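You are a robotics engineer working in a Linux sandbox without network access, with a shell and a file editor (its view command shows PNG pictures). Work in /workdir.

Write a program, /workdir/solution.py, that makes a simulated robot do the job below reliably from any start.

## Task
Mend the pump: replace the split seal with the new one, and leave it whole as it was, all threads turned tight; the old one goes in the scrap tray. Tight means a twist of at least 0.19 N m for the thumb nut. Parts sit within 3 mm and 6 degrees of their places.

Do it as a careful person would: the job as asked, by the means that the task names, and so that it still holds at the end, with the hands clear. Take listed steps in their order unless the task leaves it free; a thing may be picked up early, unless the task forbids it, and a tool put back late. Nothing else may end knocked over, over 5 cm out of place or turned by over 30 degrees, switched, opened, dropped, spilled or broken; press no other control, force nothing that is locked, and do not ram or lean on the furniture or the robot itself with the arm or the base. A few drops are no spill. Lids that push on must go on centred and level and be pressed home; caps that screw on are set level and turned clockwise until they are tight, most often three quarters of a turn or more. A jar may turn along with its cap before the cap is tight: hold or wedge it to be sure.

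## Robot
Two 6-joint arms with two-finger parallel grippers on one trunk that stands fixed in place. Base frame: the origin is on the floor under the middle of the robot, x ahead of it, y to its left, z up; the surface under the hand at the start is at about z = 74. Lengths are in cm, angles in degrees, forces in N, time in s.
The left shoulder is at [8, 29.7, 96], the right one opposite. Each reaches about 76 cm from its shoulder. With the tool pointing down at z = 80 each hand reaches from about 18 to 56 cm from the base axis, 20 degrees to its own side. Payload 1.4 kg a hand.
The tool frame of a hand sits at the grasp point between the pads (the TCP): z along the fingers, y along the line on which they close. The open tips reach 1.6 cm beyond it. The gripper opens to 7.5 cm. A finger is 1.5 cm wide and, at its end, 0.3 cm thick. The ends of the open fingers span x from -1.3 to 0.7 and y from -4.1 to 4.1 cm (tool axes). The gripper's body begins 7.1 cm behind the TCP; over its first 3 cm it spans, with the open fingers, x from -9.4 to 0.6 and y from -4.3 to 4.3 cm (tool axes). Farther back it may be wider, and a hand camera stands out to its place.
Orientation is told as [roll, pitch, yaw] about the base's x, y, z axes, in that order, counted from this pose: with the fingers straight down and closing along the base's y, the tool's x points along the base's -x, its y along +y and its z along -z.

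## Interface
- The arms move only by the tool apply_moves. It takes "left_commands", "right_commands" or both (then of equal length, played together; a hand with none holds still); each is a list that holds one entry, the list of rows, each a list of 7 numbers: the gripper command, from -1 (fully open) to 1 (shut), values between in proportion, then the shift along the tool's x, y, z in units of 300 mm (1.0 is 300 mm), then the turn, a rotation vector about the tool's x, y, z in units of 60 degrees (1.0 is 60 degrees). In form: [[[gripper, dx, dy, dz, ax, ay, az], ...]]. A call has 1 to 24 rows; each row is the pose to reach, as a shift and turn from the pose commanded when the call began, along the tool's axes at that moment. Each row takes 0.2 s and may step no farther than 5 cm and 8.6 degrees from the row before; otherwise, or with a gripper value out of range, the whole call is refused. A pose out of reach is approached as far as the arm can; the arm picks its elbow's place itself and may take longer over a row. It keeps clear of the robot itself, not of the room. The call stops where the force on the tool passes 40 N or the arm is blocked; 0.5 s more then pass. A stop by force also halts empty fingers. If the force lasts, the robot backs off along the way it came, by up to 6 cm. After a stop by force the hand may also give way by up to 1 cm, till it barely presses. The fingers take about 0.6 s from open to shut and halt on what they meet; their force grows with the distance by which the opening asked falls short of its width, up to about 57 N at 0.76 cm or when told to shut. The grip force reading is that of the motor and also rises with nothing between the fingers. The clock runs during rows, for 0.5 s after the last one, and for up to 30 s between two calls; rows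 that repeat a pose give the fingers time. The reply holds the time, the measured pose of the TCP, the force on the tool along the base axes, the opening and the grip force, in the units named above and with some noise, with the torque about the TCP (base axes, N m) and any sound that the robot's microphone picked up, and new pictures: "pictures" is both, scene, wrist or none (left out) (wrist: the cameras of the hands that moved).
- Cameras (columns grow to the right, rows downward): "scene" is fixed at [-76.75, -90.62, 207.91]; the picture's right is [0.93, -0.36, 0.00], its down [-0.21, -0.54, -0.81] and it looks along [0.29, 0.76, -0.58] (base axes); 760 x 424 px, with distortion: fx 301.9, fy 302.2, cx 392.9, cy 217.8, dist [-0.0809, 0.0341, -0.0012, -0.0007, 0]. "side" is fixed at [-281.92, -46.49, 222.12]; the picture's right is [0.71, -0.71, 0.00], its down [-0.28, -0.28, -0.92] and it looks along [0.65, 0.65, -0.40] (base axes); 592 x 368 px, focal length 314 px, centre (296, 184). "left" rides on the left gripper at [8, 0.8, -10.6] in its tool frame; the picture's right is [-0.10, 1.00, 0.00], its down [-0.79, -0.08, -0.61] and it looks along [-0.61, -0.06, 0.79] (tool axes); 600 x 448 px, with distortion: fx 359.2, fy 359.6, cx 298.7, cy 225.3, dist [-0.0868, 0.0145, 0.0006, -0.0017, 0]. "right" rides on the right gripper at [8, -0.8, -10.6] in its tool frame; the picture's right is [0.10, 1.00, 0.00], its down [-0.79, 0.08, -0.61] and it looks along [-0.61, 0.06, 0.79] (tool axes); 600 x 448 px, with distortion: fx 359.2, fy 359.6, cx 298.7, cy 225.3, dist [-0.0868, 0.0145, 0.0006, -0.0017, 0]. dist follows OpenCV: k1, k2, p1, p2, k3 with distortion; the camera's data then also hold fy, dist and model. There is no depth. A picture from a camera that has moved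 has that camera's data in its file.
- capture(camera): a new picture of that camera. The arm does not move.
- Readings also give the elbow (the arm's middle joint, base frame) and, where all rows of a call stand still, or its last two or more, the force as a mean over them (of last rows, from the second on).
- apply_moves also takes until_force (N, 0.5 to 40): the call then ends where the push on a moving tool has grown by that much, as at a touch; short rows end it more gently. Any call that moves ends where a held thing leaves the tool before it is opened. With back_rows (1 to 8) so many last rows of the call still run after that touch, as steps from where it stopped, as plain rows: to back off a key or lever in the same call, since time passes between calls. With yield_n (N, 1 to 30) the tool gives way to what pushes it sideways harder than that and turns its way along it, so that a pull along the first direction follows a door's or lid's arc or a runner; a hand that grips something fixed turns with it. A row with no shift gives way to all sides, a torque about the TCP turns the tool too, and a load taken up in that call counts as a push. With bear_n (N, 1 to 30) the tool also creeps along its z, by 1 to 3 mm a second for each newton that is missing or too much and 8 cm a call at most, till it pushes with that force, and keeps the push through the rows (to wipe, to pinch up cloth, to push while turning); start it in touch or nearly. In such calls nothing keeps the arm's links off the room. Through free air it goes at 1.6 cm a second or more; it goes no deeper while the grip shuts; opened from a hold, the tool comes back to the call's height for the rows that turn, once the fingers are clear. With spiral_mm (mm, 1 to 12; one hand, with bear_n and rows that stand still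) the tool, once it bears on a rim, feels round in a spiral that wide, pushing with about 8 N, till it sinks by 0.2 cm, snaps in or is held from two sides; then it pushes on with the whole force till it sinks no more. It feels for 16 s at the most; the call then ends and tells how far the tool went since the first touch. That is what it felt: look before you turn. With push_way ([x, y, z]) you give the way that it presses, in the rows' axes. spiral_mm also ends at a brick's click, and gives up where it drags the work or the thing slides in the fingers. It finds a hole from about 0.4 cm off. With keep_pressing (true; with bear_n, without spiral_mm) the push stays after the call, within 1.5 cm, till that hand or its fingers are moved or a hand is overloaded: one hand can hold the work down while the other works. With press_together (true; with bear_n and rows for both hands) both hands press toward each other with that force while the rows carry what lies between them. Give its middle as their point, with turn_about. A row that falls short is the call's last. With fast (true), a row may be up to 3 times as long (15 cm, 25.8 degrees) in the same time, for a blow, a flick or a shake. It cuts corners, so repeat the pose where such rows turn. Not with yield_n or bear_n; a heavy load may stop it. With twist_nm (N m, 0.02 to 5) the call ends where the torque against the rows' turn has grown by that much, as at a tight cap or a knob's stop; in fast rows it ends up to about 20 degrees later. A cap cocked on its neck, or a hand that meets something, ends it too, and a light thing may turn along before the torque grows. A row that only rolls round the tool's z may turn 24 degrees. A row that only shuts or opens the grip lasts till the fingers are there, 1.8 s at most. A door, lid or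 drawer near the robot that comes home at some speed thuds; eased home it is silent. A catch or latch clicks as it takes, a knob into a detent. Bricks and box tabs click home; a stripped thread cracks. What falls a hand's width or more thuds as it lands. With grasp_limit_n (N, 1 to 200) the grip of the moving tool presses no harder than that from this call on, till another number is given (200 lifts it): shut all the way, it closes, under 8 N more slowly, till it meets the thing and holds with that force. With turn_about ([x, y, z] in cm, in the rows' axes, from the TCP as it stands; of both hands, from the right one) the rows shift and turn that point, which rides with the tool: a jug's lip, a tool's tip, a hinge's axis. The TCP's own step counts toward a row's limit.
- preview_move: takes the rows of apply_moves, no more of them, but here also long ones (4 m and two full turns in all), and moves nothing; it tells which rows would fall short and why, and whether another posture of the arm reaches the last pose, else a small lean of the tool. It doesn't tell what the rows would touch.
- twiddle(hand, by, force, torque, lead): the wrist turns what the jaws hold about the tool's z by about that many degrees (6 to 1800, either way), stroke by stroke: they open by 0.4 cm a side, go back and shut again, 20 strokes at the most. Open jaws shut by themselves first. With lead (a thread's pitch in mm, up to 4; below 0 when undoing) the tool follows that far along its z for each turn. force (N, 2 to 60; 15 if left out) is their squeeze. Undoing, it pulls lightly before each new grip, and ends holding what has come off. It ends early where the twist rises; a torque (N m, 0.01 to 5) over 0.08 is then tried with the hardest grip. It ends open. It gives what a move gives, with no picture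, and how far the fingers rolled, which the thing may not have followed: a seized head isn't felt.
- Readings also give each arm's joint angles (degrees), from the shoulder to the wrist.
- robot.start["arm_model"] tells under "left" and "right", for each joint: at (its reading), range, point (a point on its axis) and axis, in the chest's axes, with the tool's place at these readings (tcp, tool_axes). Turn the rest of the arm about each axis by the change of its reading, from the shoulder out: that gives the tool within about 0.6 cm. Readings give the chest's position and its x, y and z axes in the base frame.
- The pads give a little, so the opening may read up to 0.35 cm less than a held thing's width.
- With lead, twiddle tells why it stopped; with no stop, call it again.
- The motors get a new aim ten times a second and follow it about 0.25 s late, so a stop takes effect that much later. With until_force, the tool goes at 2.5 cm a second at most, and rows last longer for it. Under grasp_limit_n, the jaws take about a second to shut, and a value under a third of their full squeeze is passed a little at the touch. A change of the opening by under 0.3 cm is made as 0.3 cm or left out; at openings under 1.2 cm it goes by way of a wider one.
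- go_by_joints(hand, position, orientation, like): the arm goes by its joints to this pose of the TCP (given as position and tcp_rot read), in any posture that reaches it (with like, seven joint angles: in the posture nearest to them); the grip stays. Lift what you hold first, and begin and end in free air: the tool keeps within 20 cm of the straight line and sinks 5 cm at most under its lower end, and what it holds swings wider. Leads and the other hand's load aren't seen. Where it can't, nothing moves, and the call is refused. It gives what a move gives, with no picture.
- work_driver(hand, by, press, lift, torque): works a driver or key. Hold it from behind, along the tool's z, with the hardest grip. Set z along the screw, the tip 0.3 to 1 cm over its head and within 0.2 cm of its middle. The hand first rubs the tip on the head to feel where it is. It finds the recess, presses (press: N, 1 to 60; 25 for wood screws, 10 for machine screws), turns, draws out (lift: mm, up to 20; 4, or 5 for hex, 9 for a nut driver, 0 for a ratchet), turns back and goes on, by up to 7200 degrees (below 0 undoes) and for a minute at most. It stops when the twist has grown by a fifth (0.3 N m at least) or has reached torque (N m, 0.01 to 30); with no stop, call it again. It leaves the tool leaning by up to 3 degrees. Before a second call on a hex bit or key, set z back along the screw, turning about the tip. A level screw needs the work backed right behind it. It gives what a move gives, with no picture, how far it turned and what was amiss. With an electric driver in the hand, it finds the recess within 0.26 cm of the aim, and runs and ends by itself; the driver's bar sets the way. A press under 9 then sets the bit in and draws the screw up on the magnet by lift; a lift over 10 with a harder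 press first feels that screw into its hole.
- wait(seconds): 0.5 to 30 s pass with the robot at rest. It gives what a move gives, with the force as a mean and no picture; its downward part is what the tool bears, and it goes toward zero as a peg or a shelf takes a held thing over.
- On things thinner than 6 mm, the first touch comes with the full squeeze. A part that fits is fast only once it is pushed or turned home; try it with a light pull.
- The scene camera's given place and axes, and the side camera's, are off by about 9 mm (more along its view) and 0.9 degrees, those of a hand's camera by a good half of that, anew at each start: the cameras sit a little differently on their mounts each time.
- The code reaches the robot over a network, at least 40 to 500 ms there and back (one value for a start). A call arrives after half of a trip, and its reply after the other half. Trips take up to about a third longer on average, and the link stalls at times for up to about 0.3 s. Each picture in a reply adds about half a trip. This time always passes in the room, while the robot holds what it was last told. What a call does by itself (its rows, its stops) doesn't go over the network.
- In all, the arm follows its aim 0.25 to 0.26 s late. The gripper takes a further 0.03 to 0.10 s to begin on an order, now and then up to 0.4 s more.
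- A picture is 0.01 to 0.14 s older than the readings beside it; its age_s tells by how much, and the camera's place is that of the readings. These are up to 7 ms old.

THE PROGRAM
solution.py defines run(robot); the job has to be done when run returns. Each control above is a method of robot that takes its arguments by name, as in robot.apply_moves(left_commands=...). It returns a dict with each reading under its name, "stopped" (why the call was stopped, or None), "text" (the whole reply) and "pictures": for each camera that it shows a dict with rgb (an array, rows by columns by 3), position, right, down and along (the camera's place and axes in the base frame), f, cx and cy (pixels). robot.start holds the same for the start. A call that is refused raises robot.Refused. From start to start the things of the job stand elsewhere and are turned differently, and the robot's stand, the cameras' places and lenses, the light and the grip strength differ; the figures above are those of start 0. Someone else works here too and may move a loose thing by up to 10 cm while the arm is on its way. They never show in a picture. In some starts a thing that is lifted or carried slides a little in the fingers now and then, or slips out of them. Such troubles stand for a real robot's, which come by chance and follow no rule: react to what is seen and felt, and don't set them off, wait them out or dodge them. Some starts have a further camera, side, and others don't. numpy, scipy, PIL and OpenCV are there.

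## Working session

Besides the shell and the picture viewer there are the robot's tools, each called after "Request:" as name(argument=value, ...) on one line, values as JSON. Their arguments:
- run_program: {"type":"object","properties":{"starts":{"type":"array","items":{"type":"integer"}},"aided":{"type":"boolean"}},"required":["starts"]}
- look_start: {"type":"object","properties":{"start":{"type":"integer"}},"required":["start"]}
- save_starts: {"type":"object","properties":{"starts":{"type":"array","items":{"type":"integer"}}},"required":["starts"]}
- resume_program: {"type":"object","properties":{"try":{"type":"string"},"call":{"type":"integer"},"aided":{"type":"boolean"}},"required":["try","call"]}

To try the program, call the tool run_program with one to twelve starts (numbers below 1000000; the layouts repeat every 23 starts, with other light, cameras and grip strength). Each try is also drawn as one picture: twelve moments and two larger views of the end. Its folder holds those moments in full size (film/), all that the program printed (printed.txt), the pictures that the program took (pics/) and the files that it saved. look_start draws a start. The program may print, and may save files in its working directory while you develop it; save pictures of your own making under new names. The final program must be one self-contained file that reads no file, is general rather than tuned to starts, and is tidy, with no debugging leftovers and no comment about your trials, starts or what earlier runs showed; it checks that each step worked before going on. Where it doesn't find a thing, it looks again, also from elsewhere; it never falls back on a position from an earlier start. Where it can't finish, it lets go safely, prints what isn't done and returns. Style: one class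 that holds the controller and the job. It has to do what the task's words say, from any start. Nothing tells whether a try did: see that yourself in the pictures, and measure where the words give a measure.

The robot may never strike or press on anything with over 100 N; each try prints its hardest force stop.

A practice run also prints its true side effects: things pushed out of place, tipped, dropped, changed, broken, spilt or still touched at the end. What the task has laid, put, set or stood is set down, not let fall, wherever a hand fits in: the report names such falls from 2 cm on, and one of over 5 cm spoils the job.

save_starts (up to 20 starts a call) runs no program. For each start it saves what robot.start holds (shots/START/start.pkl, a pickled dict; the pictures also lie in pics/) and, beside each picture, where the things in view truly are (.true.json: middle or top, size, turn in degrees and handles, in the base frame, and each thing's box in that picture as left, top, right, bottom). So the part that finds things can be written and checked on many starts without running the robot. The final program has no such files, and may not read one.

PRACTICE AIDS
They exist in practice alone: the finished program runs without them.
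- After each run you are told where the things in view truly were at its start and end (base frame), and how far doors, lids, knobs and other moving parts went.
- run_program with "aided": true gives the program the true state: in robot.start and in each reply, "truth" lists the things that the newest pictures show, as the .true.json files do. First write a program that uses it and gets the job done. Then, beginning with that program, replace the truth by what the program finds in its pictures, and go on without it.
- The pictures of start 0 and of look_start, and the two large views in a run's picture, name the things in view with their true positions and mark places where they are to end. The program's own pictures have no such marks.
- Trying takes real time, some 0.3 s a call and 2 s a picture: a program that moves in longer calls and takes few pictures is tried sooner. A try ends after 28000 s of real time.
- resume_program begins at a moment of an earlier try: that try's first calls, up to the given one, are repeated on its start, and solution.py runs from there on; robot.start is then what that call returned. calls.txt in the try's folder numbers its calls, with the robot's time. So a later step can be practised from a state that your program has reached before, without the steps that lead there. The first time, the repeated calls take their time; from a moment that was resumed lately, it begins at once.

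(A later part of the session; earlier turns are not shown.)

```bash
        self.move(self.upright(foot + (0, 0, 0.8), yaw), pace=1.2)
        if part is self.barrel:
            self.move(self.upright(foot, yaw), pace=0.5, touching=True)
            self.arm.burden = 0.0
            self.set_piston(0)
            self.move(self.upright(foot, yaw), pace=0.7, touching=True)
        for depth in (0.4, 0.9, 1.4):
            goal = self.upright(foot - (0, 0, depth), yaw)
            self.move(goal, pace=0.5, touching=True)
            if self.tool()[2, 3] > goal[2, 3] + 0.25:
                break
        self.release(place, opening)
        part.pose = frame((*part.pose[:2, 3], foot[2]), rot((0, 0, yaw_of(part.pose))))
        self.rise(4, 2)

    def set_aside(self):
        part = self.arm.held
        foot, yaw = self.free_spot(part)
        self.travel(self.upright(foot + (0, 0, 2.5), yaw))
        self.look_at_held()
        self.set_down(foot, yaw, 'board', min(OPEN, part.width + 1.6))
        self.locate(part, self.look(), 0.4)

    def fetch(self, part, arm):
        """Takes a part from the board, best with the given arm, else in any way so that it can be moved nearer."""
        other = self.arms['left' if arm.name == 'right' else 'right']
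        tilts = (TILT, 30, 38) if arm.name == 'left' else (30, 38)
        for taker, tilt in [(arm, tilt) for tilt in tilts] + [(other, 30), (other, 38)]:
            if self.approach_for(part, part.pose, taker, tilt) is not None:
                self.use(taker)
                yaw = self.approach_for(part, part.pose, taker, tilt)
                if yaw is not None:
                    return self.pick(part, yaw, tilt)
        part.place = None
        raise Setback(f'the {part.name} cannot be reached')

    def scrap(self):
        """Sets the held seal down in the scrap tray."""
        tray = self.tray
        for height, doubt in ((6, 1.0), (4, 0.3)):
            if tray.place is None:
                self.find(tray)
            yaw = self.bearing(tray.pose[:2, 3])
            self.travel(self.upright(tray.pose[:3, 3] + (0, 0, height), yaw))
            self.locate(tray, self.look(), doubt)
        self.look_at_held()
        self.set_down(tray.pose[:3, 3] + (0, 0, 0.4), yaw, 'tray', 6.0)
        view, seal = self.look(), self.old_seal
        inside = carry(tray.pose, np.mgrid[-4:4:17j, -4:4:17j, 1.4:2].reshape(3, -1).T)
        self.note('in tray', [colour_share(view, seal.colour, inside)])
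        if colour_share(view, seal.colour, inside) < 0.05:
            seal.place = None
            raise Setback('the old seal is not seen in the tray')

    # ------------------------------------------------------------ working on the pump

    def reach_onto(self, point, yaw, tilt, opening, heights):
        """Lowers the open hand to a point of the pump, looking on the way."""
        for height in heights:
            goal = grasp_at(np.add(point, (0, 0, height)), yaw, tilt)
            if height == heights[0]:
                self.travel(goal, opening=opening)
            else:
                self.move(goal, pace=1.2, touching=not height)
            self.look(True)

    def line_up(self, mouth):
        """Steers the held part until its foot would land on the point mouth if the shoulder lowered it."""
        arm = self.arm
        for count in range(8):
            pose = self.look_at_held(True)
            arc = self.flow(arm.grip[:3, 3])[:3, 1]
            miss = (mouth - pose[:3, 3] - arc / arc[2] * (mouth[2] - pose[2, 3]))[:2]
            turn = -yaw_of(pose) if arm.held is self.yoke else 0.0
            self.note('line', np.r_[miss, turn, pose[2, 3] - mouth[2]])
            if norm(miss) + 0.06 * abs(turn) < 0.08 + 0.01 * count:
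                return
            angles = self.by_wrist(0.8 * miss, 0.8 * turn, arm.grip[:3, 3])
            if pose[2, 3] < mouth[2] + 0.25:
                angles = self.by_shoulder(mouth[2] + 0.6 - pose[2, 3], arm.grip[:3, 3])
            self.trim(angles)

    def lower_to(self, height, push=0.0):
        """Lowers the held part's foot by the shoulder alone."""
        rise = height - self.held_pose()[2, 3]
        count = 1 + int(abs(rise) / 0.3)
        path = [waypoint(self.by_shoulder(rise * (k + 1) / count, self.arm.grip[:3, 3]), push=-push)
                for k in range(count)]
        self.follow(path + path[-1:], touching=True)

    def start_onto(self, mouth, yaw, depth, coax=None):
        """Gets the held part onto the stud or spigot that ends at mouth, at least depth down it."""
        for offset in (0, 0.15, -0.15, 0):
            self.check_hold()
            self.move(self.upright(mouth + (0, 0, 0.9), yaw), pace=1, touching=offset != 0)
            self.line_up(mouth + offset * ahead(yaw))
            for attempt in range(3):
                if attempt < 2 or coax is None:
                    self.lower_to(mouth[2] - depth - 0.2 - 0.3 * attempt)
                else:
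                    coax()
                pose = self.look_at_held(True)
                if norm(pose[:2, 3] - mouth[:2]) > 0.5 or lean(pose) > 13:
                    break
                if pose[2, 3] < mouth[2] - depth:
                    return
            self.lower_to(mouth[2] + 0.9)
        raise Setback(f'the {self.arm.held.name} does not go on')

    def sits_well(self):
        """Whether the held part sits in the fingers as the work on the pump needs it."""
        part, hand = self.arm.held, inv(self.arm.grip)
        tilt, pad = lean(hand @ np.diag([-1, 1, -1, 1])), carry(hand, PAD)
        self.note('sits', np.r_[tilt, pad])
        if part.shape is SEAL:
            return 14 < tilt < 25 and -0.3 < pad[0] < 0.8 and 0.5 < pad[2] < 1.5
        return 12 < tilt < 28 and norm(pad[:2]) < 0.8 and abs(pad[2] - part.pad) < 0.6

    def check_hold(self):
        if not self.sits_well():
            raise Setback(f'the {self.arm.held.name} has shifted in the fingers')

    # ------------------------------------------------------------ the nuts

    def swing(self, centre):
        """The headings between which the hand can turn about an upright axis."""
        ends = []
        for side in (-10, 10):
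            yaw = -20
            while abs(yaw + 20) < 100 and all(self.reaches(grasp_at(centre + (0, 0, z), yaw + side)) for z in (0, 2)):
                yaw += side
            ends.append(yaw)
        if ends[1] - ends[0] < 40:
            raise Setback('a nut is out of reach')
        return ends

    def arc(self, centre, start, end, pace, push=0.0):
        """Waypoints that turn the hand about an upright axis, by pace degrees a row."""
        yaws = np.linspace(start, end, 1 + int(np.ceil(abs(end - start) / pace)))[1:]
        return [waypoint(self.aim(grasp_at(centre, yaw)), push=push) for yaw in yaws]

    def stroke(self, centre, start, end, force, push):
        """Opens the jaws, goes round the nut at centre to the heading start, grips it and turns it to end."""
        path = [waypoint(self.arm.angles), waypoint(self.arm.angles, 3.8)]
        path += self.arc(centre, heading(self.tool()), start, 23)
        path += [path[-1], waypoint(path[-1].angles, 1.8), *self.arc(centre, start, end, 20, push)]
        self.follow(path, touching=True, fast=True, grasp_limit_n=force)

    def reach_nut(self, nut):
        """Brings the open jaws round a nut; returns the headings between which they can turn it."""
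        centre = carry(nut.pose, (0, 0, nut.pad))
        low, high = self.swing(centre)
        if norm(self.pad() - centre) > 0.8:
            self.reach_onto(centre, np.clip(0, low, high), TILT, 3.8, (3, 0))
        return low, high

    def unscrew(self, nut):
        seated = nut.seat[2, 3]
        low, high = self.swing(carry(nut.seat, (0, 0, nut.pad)))
        for yaw in (high, (low + high) / 2, low):
            self.travel(grasp_at(carry(nut.pose, (0, 0, nut.pad + 2)), yaw), opening=3.8)
            self.look(True)
        self.move(grasp_at(carry(nut.pose, (0, 0, nut.pad)), low + 5), pace=1)
        nut.place = 'loose'
        height = self.height_on_pump(nut, nut.pose[2, 3])
        for _ in range(int(12 * 360 / (high - low))):
            centre = (*nut.seat[:2, 3], min(height, seated + THREAD) + nut.pad)
            stiff = height < seated + 0.12
            self.stroke(centre, low, high, 45 if stiff else 25, -3 if stiff else 3.5)
            lifted = max(height + PITCH * (high - low) / 360, self.pad()[2] - nut.pad - 0.2)
            height = self.height_on_pump(nut, lifted, 0.3)
            if height > seated + THREAD + 0.3:
                self.hold(nut)
                self.rise(2.5, 1.2, touching=True)
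                return self.look_at_held()
        raise Setback(f'the {nut.name} does not come off')

    def start_nut(self, nut):
        def coax():
            now = heading(self.tool())
            self.follow([waypoint(self.aim(self.upright(mouth - (0, 0, 0.4), turned)), push=-2)
                         for turned in np.linspace(now, now - 50, 8)], touching=True)

        mouth = np.array([*nut.seat[:2, 3], STUD_TOP])
        low, high = self.swing(mouth)
        yaw = min(max(0, low + 50), high)
        self.travel(self.upright(mouth + (0, 0, 2.5), yaw))
        self.look_at_held(True)
        self.start_onto(mouth, yaw, 0.35, coax)
        self.follow(self.arc(mouth + (0, 0, nut.pad - 0.6), heading(self.tool()), low, 20, -2), True, fast=True)
        self.release('loose', 3.8)
        self.height_on_pump(nut, STUD_TOP - 0.7)

    def run_down(self, nut):
        """Turns a nut down until it just meets the yoke. Further alone, it would tip the yoke."""
        low, high = self.reach_nut(nut)
        height = self.height_on_pump(nut, nut.pose[2, 3])
        for count in range(int(14 * 360 / (high - low))):
            if height < nut.seat[2, 3] + 0.04:
                break
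            turn = min(high - low, (height - nut.seat[2, 3]) / PITCH * 360)
            self.stroke((*nut.seat[:2, 3], height + nut.pad - 0.05), high, high - turn, 15, -2)
            before, height = height, self.height_on_pump(nut, height - PITCH * turn / 360)
            if height < nut.seat[2, 3] + 0.15 and height > before - 0.01:
                break
        else:
            raise Setback(f'the {nut.name} does not run down')
        nut.place, nut.pose = 'pump', nut.seat
        self.set_jaws(3.8)
        self.rise(2.5)

    def tighten(self, nut):
        """Turns a seated nut in small steps until the twist is reached; returns how far it turned."""
        centre, turned = carry(nut.seat, (0, 0, nut.pad)), 0
        low, high = self.reach_nut(nut)
        low, high = max(low, -100), min(high, 40)
        while turned < 720:
            self.stroke(centre, high, high - 4, 45, -3)
            yaw, twist = high - 4, 0.15
            while yaw > low and twist < TIGHT:
                yaw = max(low, yaw - np.clip((TIGHT + 0.04 - twist) / 0.02, 4, 16))
                self.follow([waypoint(self.aim(grasp_at(centre, yaw)), push=-3)] * 4, touching=True)
                twist = self.readings[f'{self.arm.name}_wrist_torque'][2]
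                self.note('twist', [yaw, heading(self.tool()), twist])
            turned += high - yaw
            if twist >= TIGHT:
                self.follow([waypoint(self.arm.angles)] * 2, touching=True)
                self.set_jaws(3.8)
                self.rise(2.5)
                return turned
            self.look(True)
        raise Setback(f'the {nut.name} does not get tight')

    # ------------------------------------------------------------ the yoke and the cylinder

    def take_yoke(self, yoke):
        self.reach_onto(carry(yoke.pose, (0, 0, yoke.pad)), -90, TILT, 5.2, (5, 2, 0))
        self.grip(yoke)
        start = self.upright(yoke.seat[:3, 3], -90)
        self.move(raised(start, 2.8), pace=0.5, touching=True)
        self.move(raised(start, 5.5), pace=1.2, touching=True)
        self.look_at_held(True)

    def start_yoke(self, yoke):
        self.travel(self.upright((0, 0, ROD_TOP + 1.5), -90))
        self.look_at_held(True)
        self.move(self.upright((0, 0, ROD_TOP + 0.6), -90), pace=1)
        self.look_at_held(True)
        self.start_onto(np.array([0, 0, STUD_TOP]), -90, 0.4)
        self.lower_yoke(yoke)

    def lower_yoke(self, yoke):
        if yoke.place == 'loose':
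            self.reach_onto(carry(yoke.pose, (0, 0, yoke.pad)), -90, TILT, 5.2, (4, 1.5, 0))
            self.grip(yoke)
        for push, (x, y) in zip((1, 2, 3, 4, 5, 6), ((0, 0), (0, 0), (0.4, 0), (-0.4, 0), (0, 0.4), (0, -0.4))):
            self.move(self.upright((x, y, yoke.seat[2, 3]), -90), pace=0.4, touching=True, push=-push)
            if self.look_at_held(True)[2, 3] < yoke.seat[2, 3] + 0.25:
                break
        self.release('loose', 5.2)
        height = self.height_on_pump(yoke, yoke.pose[2, 3])
        self.rise(4)
        if height > yoke.seat[2, 3] + 0.25:
            raise Setback('the yoke does not go down')
        yoke.place, yoke.pose = 'pump', yoke.seat

    def take_barrel(self, part):
        """The piston's rod carries the cylinder, the spacer and the guide bush, so that they stay together."""
        self.reach_onto(carry(part.pose, (0, 0, part.pad)), 0, TILT, 3.4, (4, 1.8, 0))
        self.grip(part, 40)
        self.set_piston(HANGING)
        for _ in range(3):
            self.move(self.upright((0, 0, SPIGOT_TOP + 1.5), 0), pace=0.7, touching=True)
            if self.look_at_held(True)[2, 3] > SPIGOT_TOP + 0.7:
                return self.move(self.upright((-8, 0, SPIGOT_TOP + 1.5), 0), pace=2)
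        raise Setback('the cylinder does not come off')

    def start_barrel(self, part):
        for x in (-8, 0):
            (self.travel if x else self.move)(self.upright((x, 0, SPIGOT_TOP + 1.6), 0))
            self.look_at_held(True)
        self.start_onto(np.array([0, 0, SPIGOT_TOP]), 0, 0.5)
        self.lower_barrel(part)

    def lower_barrel(self, part):
        """Pushes the piston home, and the cylinder with it."""
        if part.place == 'loose':
            self.reach_onto(carry(part.pose, (0, 0, part.pad)), 0, TILT, 3.4, (4, 1.8, 0))
            self.grip(part, 40)
        self.arm.burden = 0.0
        self.set_piston(PISTON_HOME)
        goal = self.upright(part.seat[:3, 3], 0)
        self.move(goal, pace=0.5, touching=True)
        for force in (3, 7, 12):
            self.press(goal, force)
            self.look(True)
            self.note('piston', self.held_pose()[:3, 3])
            if force > 3 and self.held_pose()[2, 3] < part.seat[2, 3] + 0.2:
                break
        self.release('loose', 3.4)
        self.rise(3)
        if self.height_on_pump(part, part.seat[2, 3] + 0.2, 0.3) > part.seat[2, 3] + 0.35:
            raise Setback('the cylinder does not go down')
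        part.place, part.pose = 'pump', part.seat

    # ------------------------------------------------------------ the seals

    def draw_seal(self, height):
        """Pulls the held seal up the spigot until its foot is at height."""
        start = self.tool()
        for lead in np.arange(1, 8, 0.6):
            with suppress(Setback):  # the seal gives in the jaws as it comes free, which stops the call
                self.move(raised(start, lead), pace=0.35, touching=True)
            if self.look_at_held(True)[2, 3] > height:
                return
        raise Setback('the old seal does not come off')

    def take_seal(self, seal):
        """The studs let the fingers reach only the seal's top edge, so it is first drawn part way up."""
        self.reach_onto(SEAL_GRIP, -90, SEAL_TILT, 6.4, (12, 5, 1.5))
        if seal.pose[2, 3] < seal.seat[2, 3] + 0.5:
            self.move(grasp_at(SEAL_GRIP, -90, SEAL_TILT), pace=1.2, touching=True)
            self.look(True)
            self.grip(seal, 40, 4.5)
            self.draw_seal(seal.seat[2, 3] + 0.6)
            self.follow([waypoint(self.by_shoulder(-0.05))] * 2, touching=True)
            self.release('loose', 6.2)
        self.height_on_pump(seal, seal.pose[2, 3])
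        self.move(self.grasp_for(seal, seal.pose, -90, TILT), pace=0.5, touching=True)
        self.look(True)
        self.grip(seal, 30, 4.6)
        self.draw_seal(SPIGOT_TOP + 0.3)
        self.move(grasp_at((0, -0.3, 10), -90), grasp_at((0, -0.3, STUD_TOP + 2.5), -90), pace=2.5)
        self.look_at_held()

    def start_seal(self, seal):
        def coax():
            self.lower_to(SPIGOT_TOP - 0.5, 6)

        self.travel(self.upright((0, 0, STUD_TOP + 1.5), -90))
        self.look_at_held(True)
        self.check_hold()
        self.move(self.upright((0, 0, 9), -90), pace=2)
        self.look_at_held(True)
        self.start_onto(np.array([0, 0, SPIGOT_TOP]), -90, 0.15, coax)
        self.release('loose', 6.2)
        self.height_on_pump(seal, seal.pose[2, 3])
        self.rise(1.8, 1)

    def press_seal(self, seal):
        """Presses the seal home with the fingertips, on both sides of the spigot."""
        def tips_on(height):
            return np.array([0, -0.45, height + 1.8])

        heights = (0.5,) if self.pad()[2] < 9 and norm(self.pad()[:2]) < 1.5 else (11, 4, 0.5)
        self.reach_onto(tips_on(seal.pose[2, 3]), -90, SEAL_TILT, 4.1, heights)
        for force in (0, 6, 12, 18, 24):
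            self.press(grasp_at(tips_on(max(seal.seat[2, 3], seal.pose[2, 3] - 0.8)), -90, SEAL_TILT), force)
            self.height_on_pump(seal, self.pad()[2] - 1.9, 0.2)
        self.move(grasp_at(tips_on(SPIGOT_TOP), -90, SEAL_TILT), pace=1, touching=True)
        height = self.height_on_pump(seal, seal.pose[2, 3])
        self.move(grasp_at((0, -0.45, STUD_TOP + 2.5), -90))
        if height > seal.seat[2, 3] + 0.45:
            raise Setback('the new seal does not go home')
        seal.place, seal.pose = 'pump', seal.seat

    # ------------------------------------------------------------ the whole job

    def advance(self, part, place):
        """Takes the next step that brings a part nearer to a place."""
        take, start, finish = (self.take_seal, self.start_seal, self.press_seal) if part.shape is SEAL else \
            (self.unscrew, self.start_nut, self.run_down) if part.shape is NUT else \
            (self.take_yoke, self.start_yoke, self.lower_yoke) if part is self.yoke else \
            (self.take_barrel, self.start_barrel, self.lower_barrel)
        arm = self.arms['right' if place == 'tray' else 'left']
        self.note(f'>> {part.name}: {part.place} -> {place}', [])
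        if part.place is None:
            self.find(part)
        elif part.place == 'board':
            self.fetch(part, arm)
        elif part.place != 'hand':
            self.use(self.arms['left'])
            (finish if place == 'pump' else take)(part)
        elif place == 'tray' and self.arm is arm:
            self.scrap()
        elif place == 'pump' and self.arm is arm and self.sits_well():
            start(part)
        else:
            self.set_aside()

    def bring(self, part, place):
        for _ in range(10):
            if part.place == place:
                return
            self.advance(part, place)
        raise Setback(f'the {part.name} does not get to the {place}')

    def tighten_both(self):
        """Tightens the nuts in turn until one that was tight is still so after the other."""
        self.use(self.arms['left'])
        for count in range(7):
            if self.tighten(self.nuts[count % 2]) < 25 and count > 1:
                return
        raise Setback('the nuts do not stay tight')

    def back_off(self):
        """Frees the hand, lifts it and makes sure where the pump and the held part are."""
        arm = self.arm
        if not arm.held:
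            self.set_jaws(min(OPEN, arm.width + 1.2))
        if arm.held is self.barrel and norm(self.held_pose()[:2, 3]) < 5:
            self.set_piston(HANGING)
            self.move(*(self.upright((x, 0, SPIGOT_TOP + 1.6), 0) for x in (0, -8)), pace=1, touching=True)
        elif arm.held is not self.barrel:
            self.rise(np.clip(ROD_TOP + 2.5 - self.pad()[2], 1, 20 if norm(self.pad()[:2]) < 8 else 3), touching=True)
        if not self.register(self.snapshot(), 5):
            self.find_pump()
        if arm.held:
            self.look_at_held()

    def attempt(self, step, *arguments):
        """Makes a step, and again after a setback."""
        for count in range(6):
            try:
                if count:
                    self.back_off()
                return step(*arguments)
            except Setback as setback:
                print(f'Setback: {setback}.')
                if count == 5:
                    raise

    def plan(self):
        """The job's steps: what each achieves, and the method that makes it with its arguments."""
        return [('find the pump', self.use, self.arms['left']),
                *((f'find the {part.name}', self.bring, part, 'board') for part in (self.new_seal, self.tray)),
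                *((f'take off the {part.name}', self.bring, part, 'board')
                  for part in (*self.nuts, self.yoke, self.barrel, self.old_seal)),
                *((f'fit the {part.name}', self.bring, part, 'pump')
                  for part in (self.new_seal, self.barrel, self.yoke, *self.nuts[::-1])),
                ('tighten the nuts', self.tighten_both),
                ('put the old seal in the scrap tray', self.bring, self.old_seal, 'tray')]

    def mend(self):
        steps = self.plan()
        try:
            while steps:
                self.attempt(*steps[0][1:])
                steps.pop(0)
            print('The pump is mended, and the old seal lies in the scrap tray.')
        except Setback:
            print('Not done: ' + '; '.join(step[0] for step in steps) + '.')
            with suppress(Setback):
                self.back_off()
                if self.arm.held:
                    self.set_aside()
        with suppress(Setback):
            self.park()


def run(robot):
    PumpMender(robot).mend()
E
sed -i 's/^from types import SimpleNamespace as Record/from contextlib import suppress\nfrom types import SimpleNamespace as Record/' dev/p1_geom.py
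cat > dev/p9_dev.py <<'E'


# ======================= development only =======================
import pickle, os, sys, base64, zlib, time, traceback
np.set_printoptions(precision=2, suppress=True, linewidth=200)
_fit_edges = fit_edges
FITS = []; LOG = []
def fit_edges(view, edges_from, place, prior, **kw):
    f = _fit_edges(view, edges_from, place, prior, **kw)
    pose = place(f.step); E = unmasked(view, pose, edges_from(inv(pose)[:3, 3])) if f.count else []
    if len(E):
        uv, n = project_edges(view, pose, E); f.uv = uv; f.q = match_edges(view, uv, n, 1.)[2]
    FITS.append((view, f))
    return f
def describe(T):
    r = Rotation.from_matrix(T[:3, :3] @ np.diag([-1., 1, -1])).as_euler('xyz', degrees=True)
    return '%s yaw %.1f tilt %.1f roll %.1f' % (T[:3, 3], r[2], -r[1], r[0])
class Proxy:
    def __init__(s, robot): s.r = robot; s.n = 0; s.start = robot.start; s.Refused = robot.Refused; s.truth = robot.start.get('truth')
    def __getattr__(s, k):
        f = getattr(s.r, k)
        def g(*a, **kw):
            s.n += 1; r = f(*a, **kw); s.truth = r.get('truth', s.truth)
            LOG.append((k, kw, {x: v for x, v in r.items() if x not in ('pictures', 'truth', 'text')}))
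            if r.get('stopped'): print('   [call %d stopped: %s]' % (s.n, r['stopped']))
            extra = [l for l in r.get('text', '').split('\n') if not l.startswith(('left_', 'right_', 'time_s', 'chest', 'taken', 'left joints allow', 'right joints allow', 'stops so far', 'stopped in'))]
            if extra: print('   [call %d] %s' % (s.n, ' | '.join(extra)))
            return r
        return g
class Dev(PumpMender):
    VERBOSE = False; PARTS = False; done = 0
    def __init__(self, robot):
        robot = Proxy(robot); self.k = 0; self.views = []; self.reg = ''
        if not globals().get('STATE'):
            super().__init__(robot)
        else:
            self.__dict__.update(pickle.loads(zlib.decompress(base64.b64decode(STATE))))
            self.robot = robot; robot.n = self.calls
            self.old_seal.shape = self.new_seal.shape = SEAL; self.yoke.shape, self.tray.shape = YOKE, TRAY
            for nut in self.nuts: nut.shape = NUT
            self.barrel.shape = barrel(self.barrel.pad - 9.3)
            if 'left_position' in robot.start: self.readings = robot.start
    def plan(self):
        self.steps = super().plan()[self.done:getattr(self, 'until', None)]
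        return self.steps
    def attempt(self, *a):
        r = super().attempt(*a); self.done += 1
        return r
    def advance(self, part, place):
        self.checkpoint(); self.true(); return super().advance(part, place)
    def tighten(self, nut):
        self.checkpoint(); r = super().tighten(nut); print('   turned', r); self.true(); return r
    def back_off(self):
        self.true(); return super().back_off()
    def checkpoint(self):
        self.calls = self.robot.n
        d = {k: v for k, v in self.__dict__.items() if k not in ('robot', 'views', 'steps', 'until')}
        d['readings'] = {k: v for k, v in d['readings'].items() if k not in ('pictures', 'truth')}
        open('state_%d.txt' % self.calls, 'w').write(base64.b64encode(zlib.compress(pickle.dumps(d))).decode())
    def snapshot(self):
        self.flush(); v = super().snapshot(); self.k += 1; v.k = self.k; self.views.append(v); self.reg = ''
        v.meta = dict(read=self.arm.read, angles=self.arm.angles, width=self.arm.width, call=self.robot.n, arm=self.arm.name, travel=self.arm.travel, mount=self.arm.mount, truth=self.robot.truth, bench=self.bench)
        return v
    def flush(self, log=False):
        for v in self.views:
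            fits = [f for w, f in FITS if w is v]
            if len(fits) > 3: fits = [f for f in fits if getattr(f, 'show', 0)] + sorted([f for f in fits if not getattr(f, 'show', 0)], key=lambda f: -f.quality * min(f.count, 60))[:1]
            d = {k: x for k, x in vars(v).items() if k not in ('du', 'dv', 'free', 'rgb')}
            d['png'] = cv2.imencode('.png', v.rgb)[1]; d['fits'] = [(f.uv, f.q, f.quality) for f in fits if hasattr(f, 'uv')]
            pickle.dump(d, open('v%03d.pkl' % v.k, 'wb'))
        self.views = []; FITS.clear(); sys.stdout.flush()
        if log: pickle.dump(({x: v for x, v in self.robot.start.items() if x != 'pictures'}, LOG), open('log.pkl', 'wb'))
    def register(self, view, doubt=2):
        view.meta.update(tool0=self.tool(), cov0=self.error(self.arm, self.arm.angles)[1], bench=self.bench, pump=BLOCK + self.shapes('pump'), others=self.shapes('loose', 'board') + self.held_shape())
        ok = super().register(view, doubt); f = FITS[-1][1]; f.show = 1
        view.meta['reg'] = (ok, f.quality, f.count, f.step)
        self.reg = '%s%.2f/%d' % ('r' if ok else 'X', f.quality, f.count)
        if self.VERBOSE or (not ok and f.count >= 150) or norm(f.step[:3]) > .5: print('  v%d reg %s q %.2f n %d step %s' % (view.k, ok, f.quality, f.count, f.step))
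        return ok
    def say(self, tag):
        R, h = self.readings, self.arm.name
        print(tag, describe(self.tool()), 'w', R[h + '_gripper_width'], R[h + '_gripper_force'], 'F', R[h + '_contact_force'], 'T', R[h + '_wrist_torque'], 'sl', self.arm.command - self.arm.angles, 't', R['time_s'])
    def true(self, *names):
        if self.robot.truth: print('     truth', '; '.join('%s %s y%d t%d' % (t['name'].replace('pump ', '').replace('thumb ', ''), np.subtract(t['centre'], self.origin()), t.get('yaw', 0), t.get('tilt', 0)) for t in self.robot.truth if any(n in t['name'] for n in names or ('seal', 'nut', 'yoke', 'cyl', 'piston', 'block')) and 'centre' in t))
    def origin(self):
        for t in self.robot.truth or []:
            if t['name'] == 'valve block': self.org = np.array([*t['centre'][:2], 74.8])
        return getattr(self, 'org', np.zeros(3))
    def note(self, tag, values):
        if tag.startswith('>>'): print(tag, 'call', self.robot.n, 't', self.readings['time_s'], self.arm.name)
        else: print('   ', tag, np.asarray(values), 'Fz', self.readings[self.arm.name + '_contact_force'][2], 'w', self.arm.width, 'v%d' % self.k, self.reg)
E
cat > dev/full.py <<'E'
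def run(robot):
    d = Dev(robot)
    try:
        d.mend()
    finally:
        d.flush(True)
E
dev/mk.sh dev/full.py; python3 -m pyflakes solution.py 2>&1 | head; df -h /workdir | tail -1; du -sh runs
```

```text
python3.13: No module named pyflakes
/dev/vda        252G  2.1G   80G   3% /
587M	runs
```

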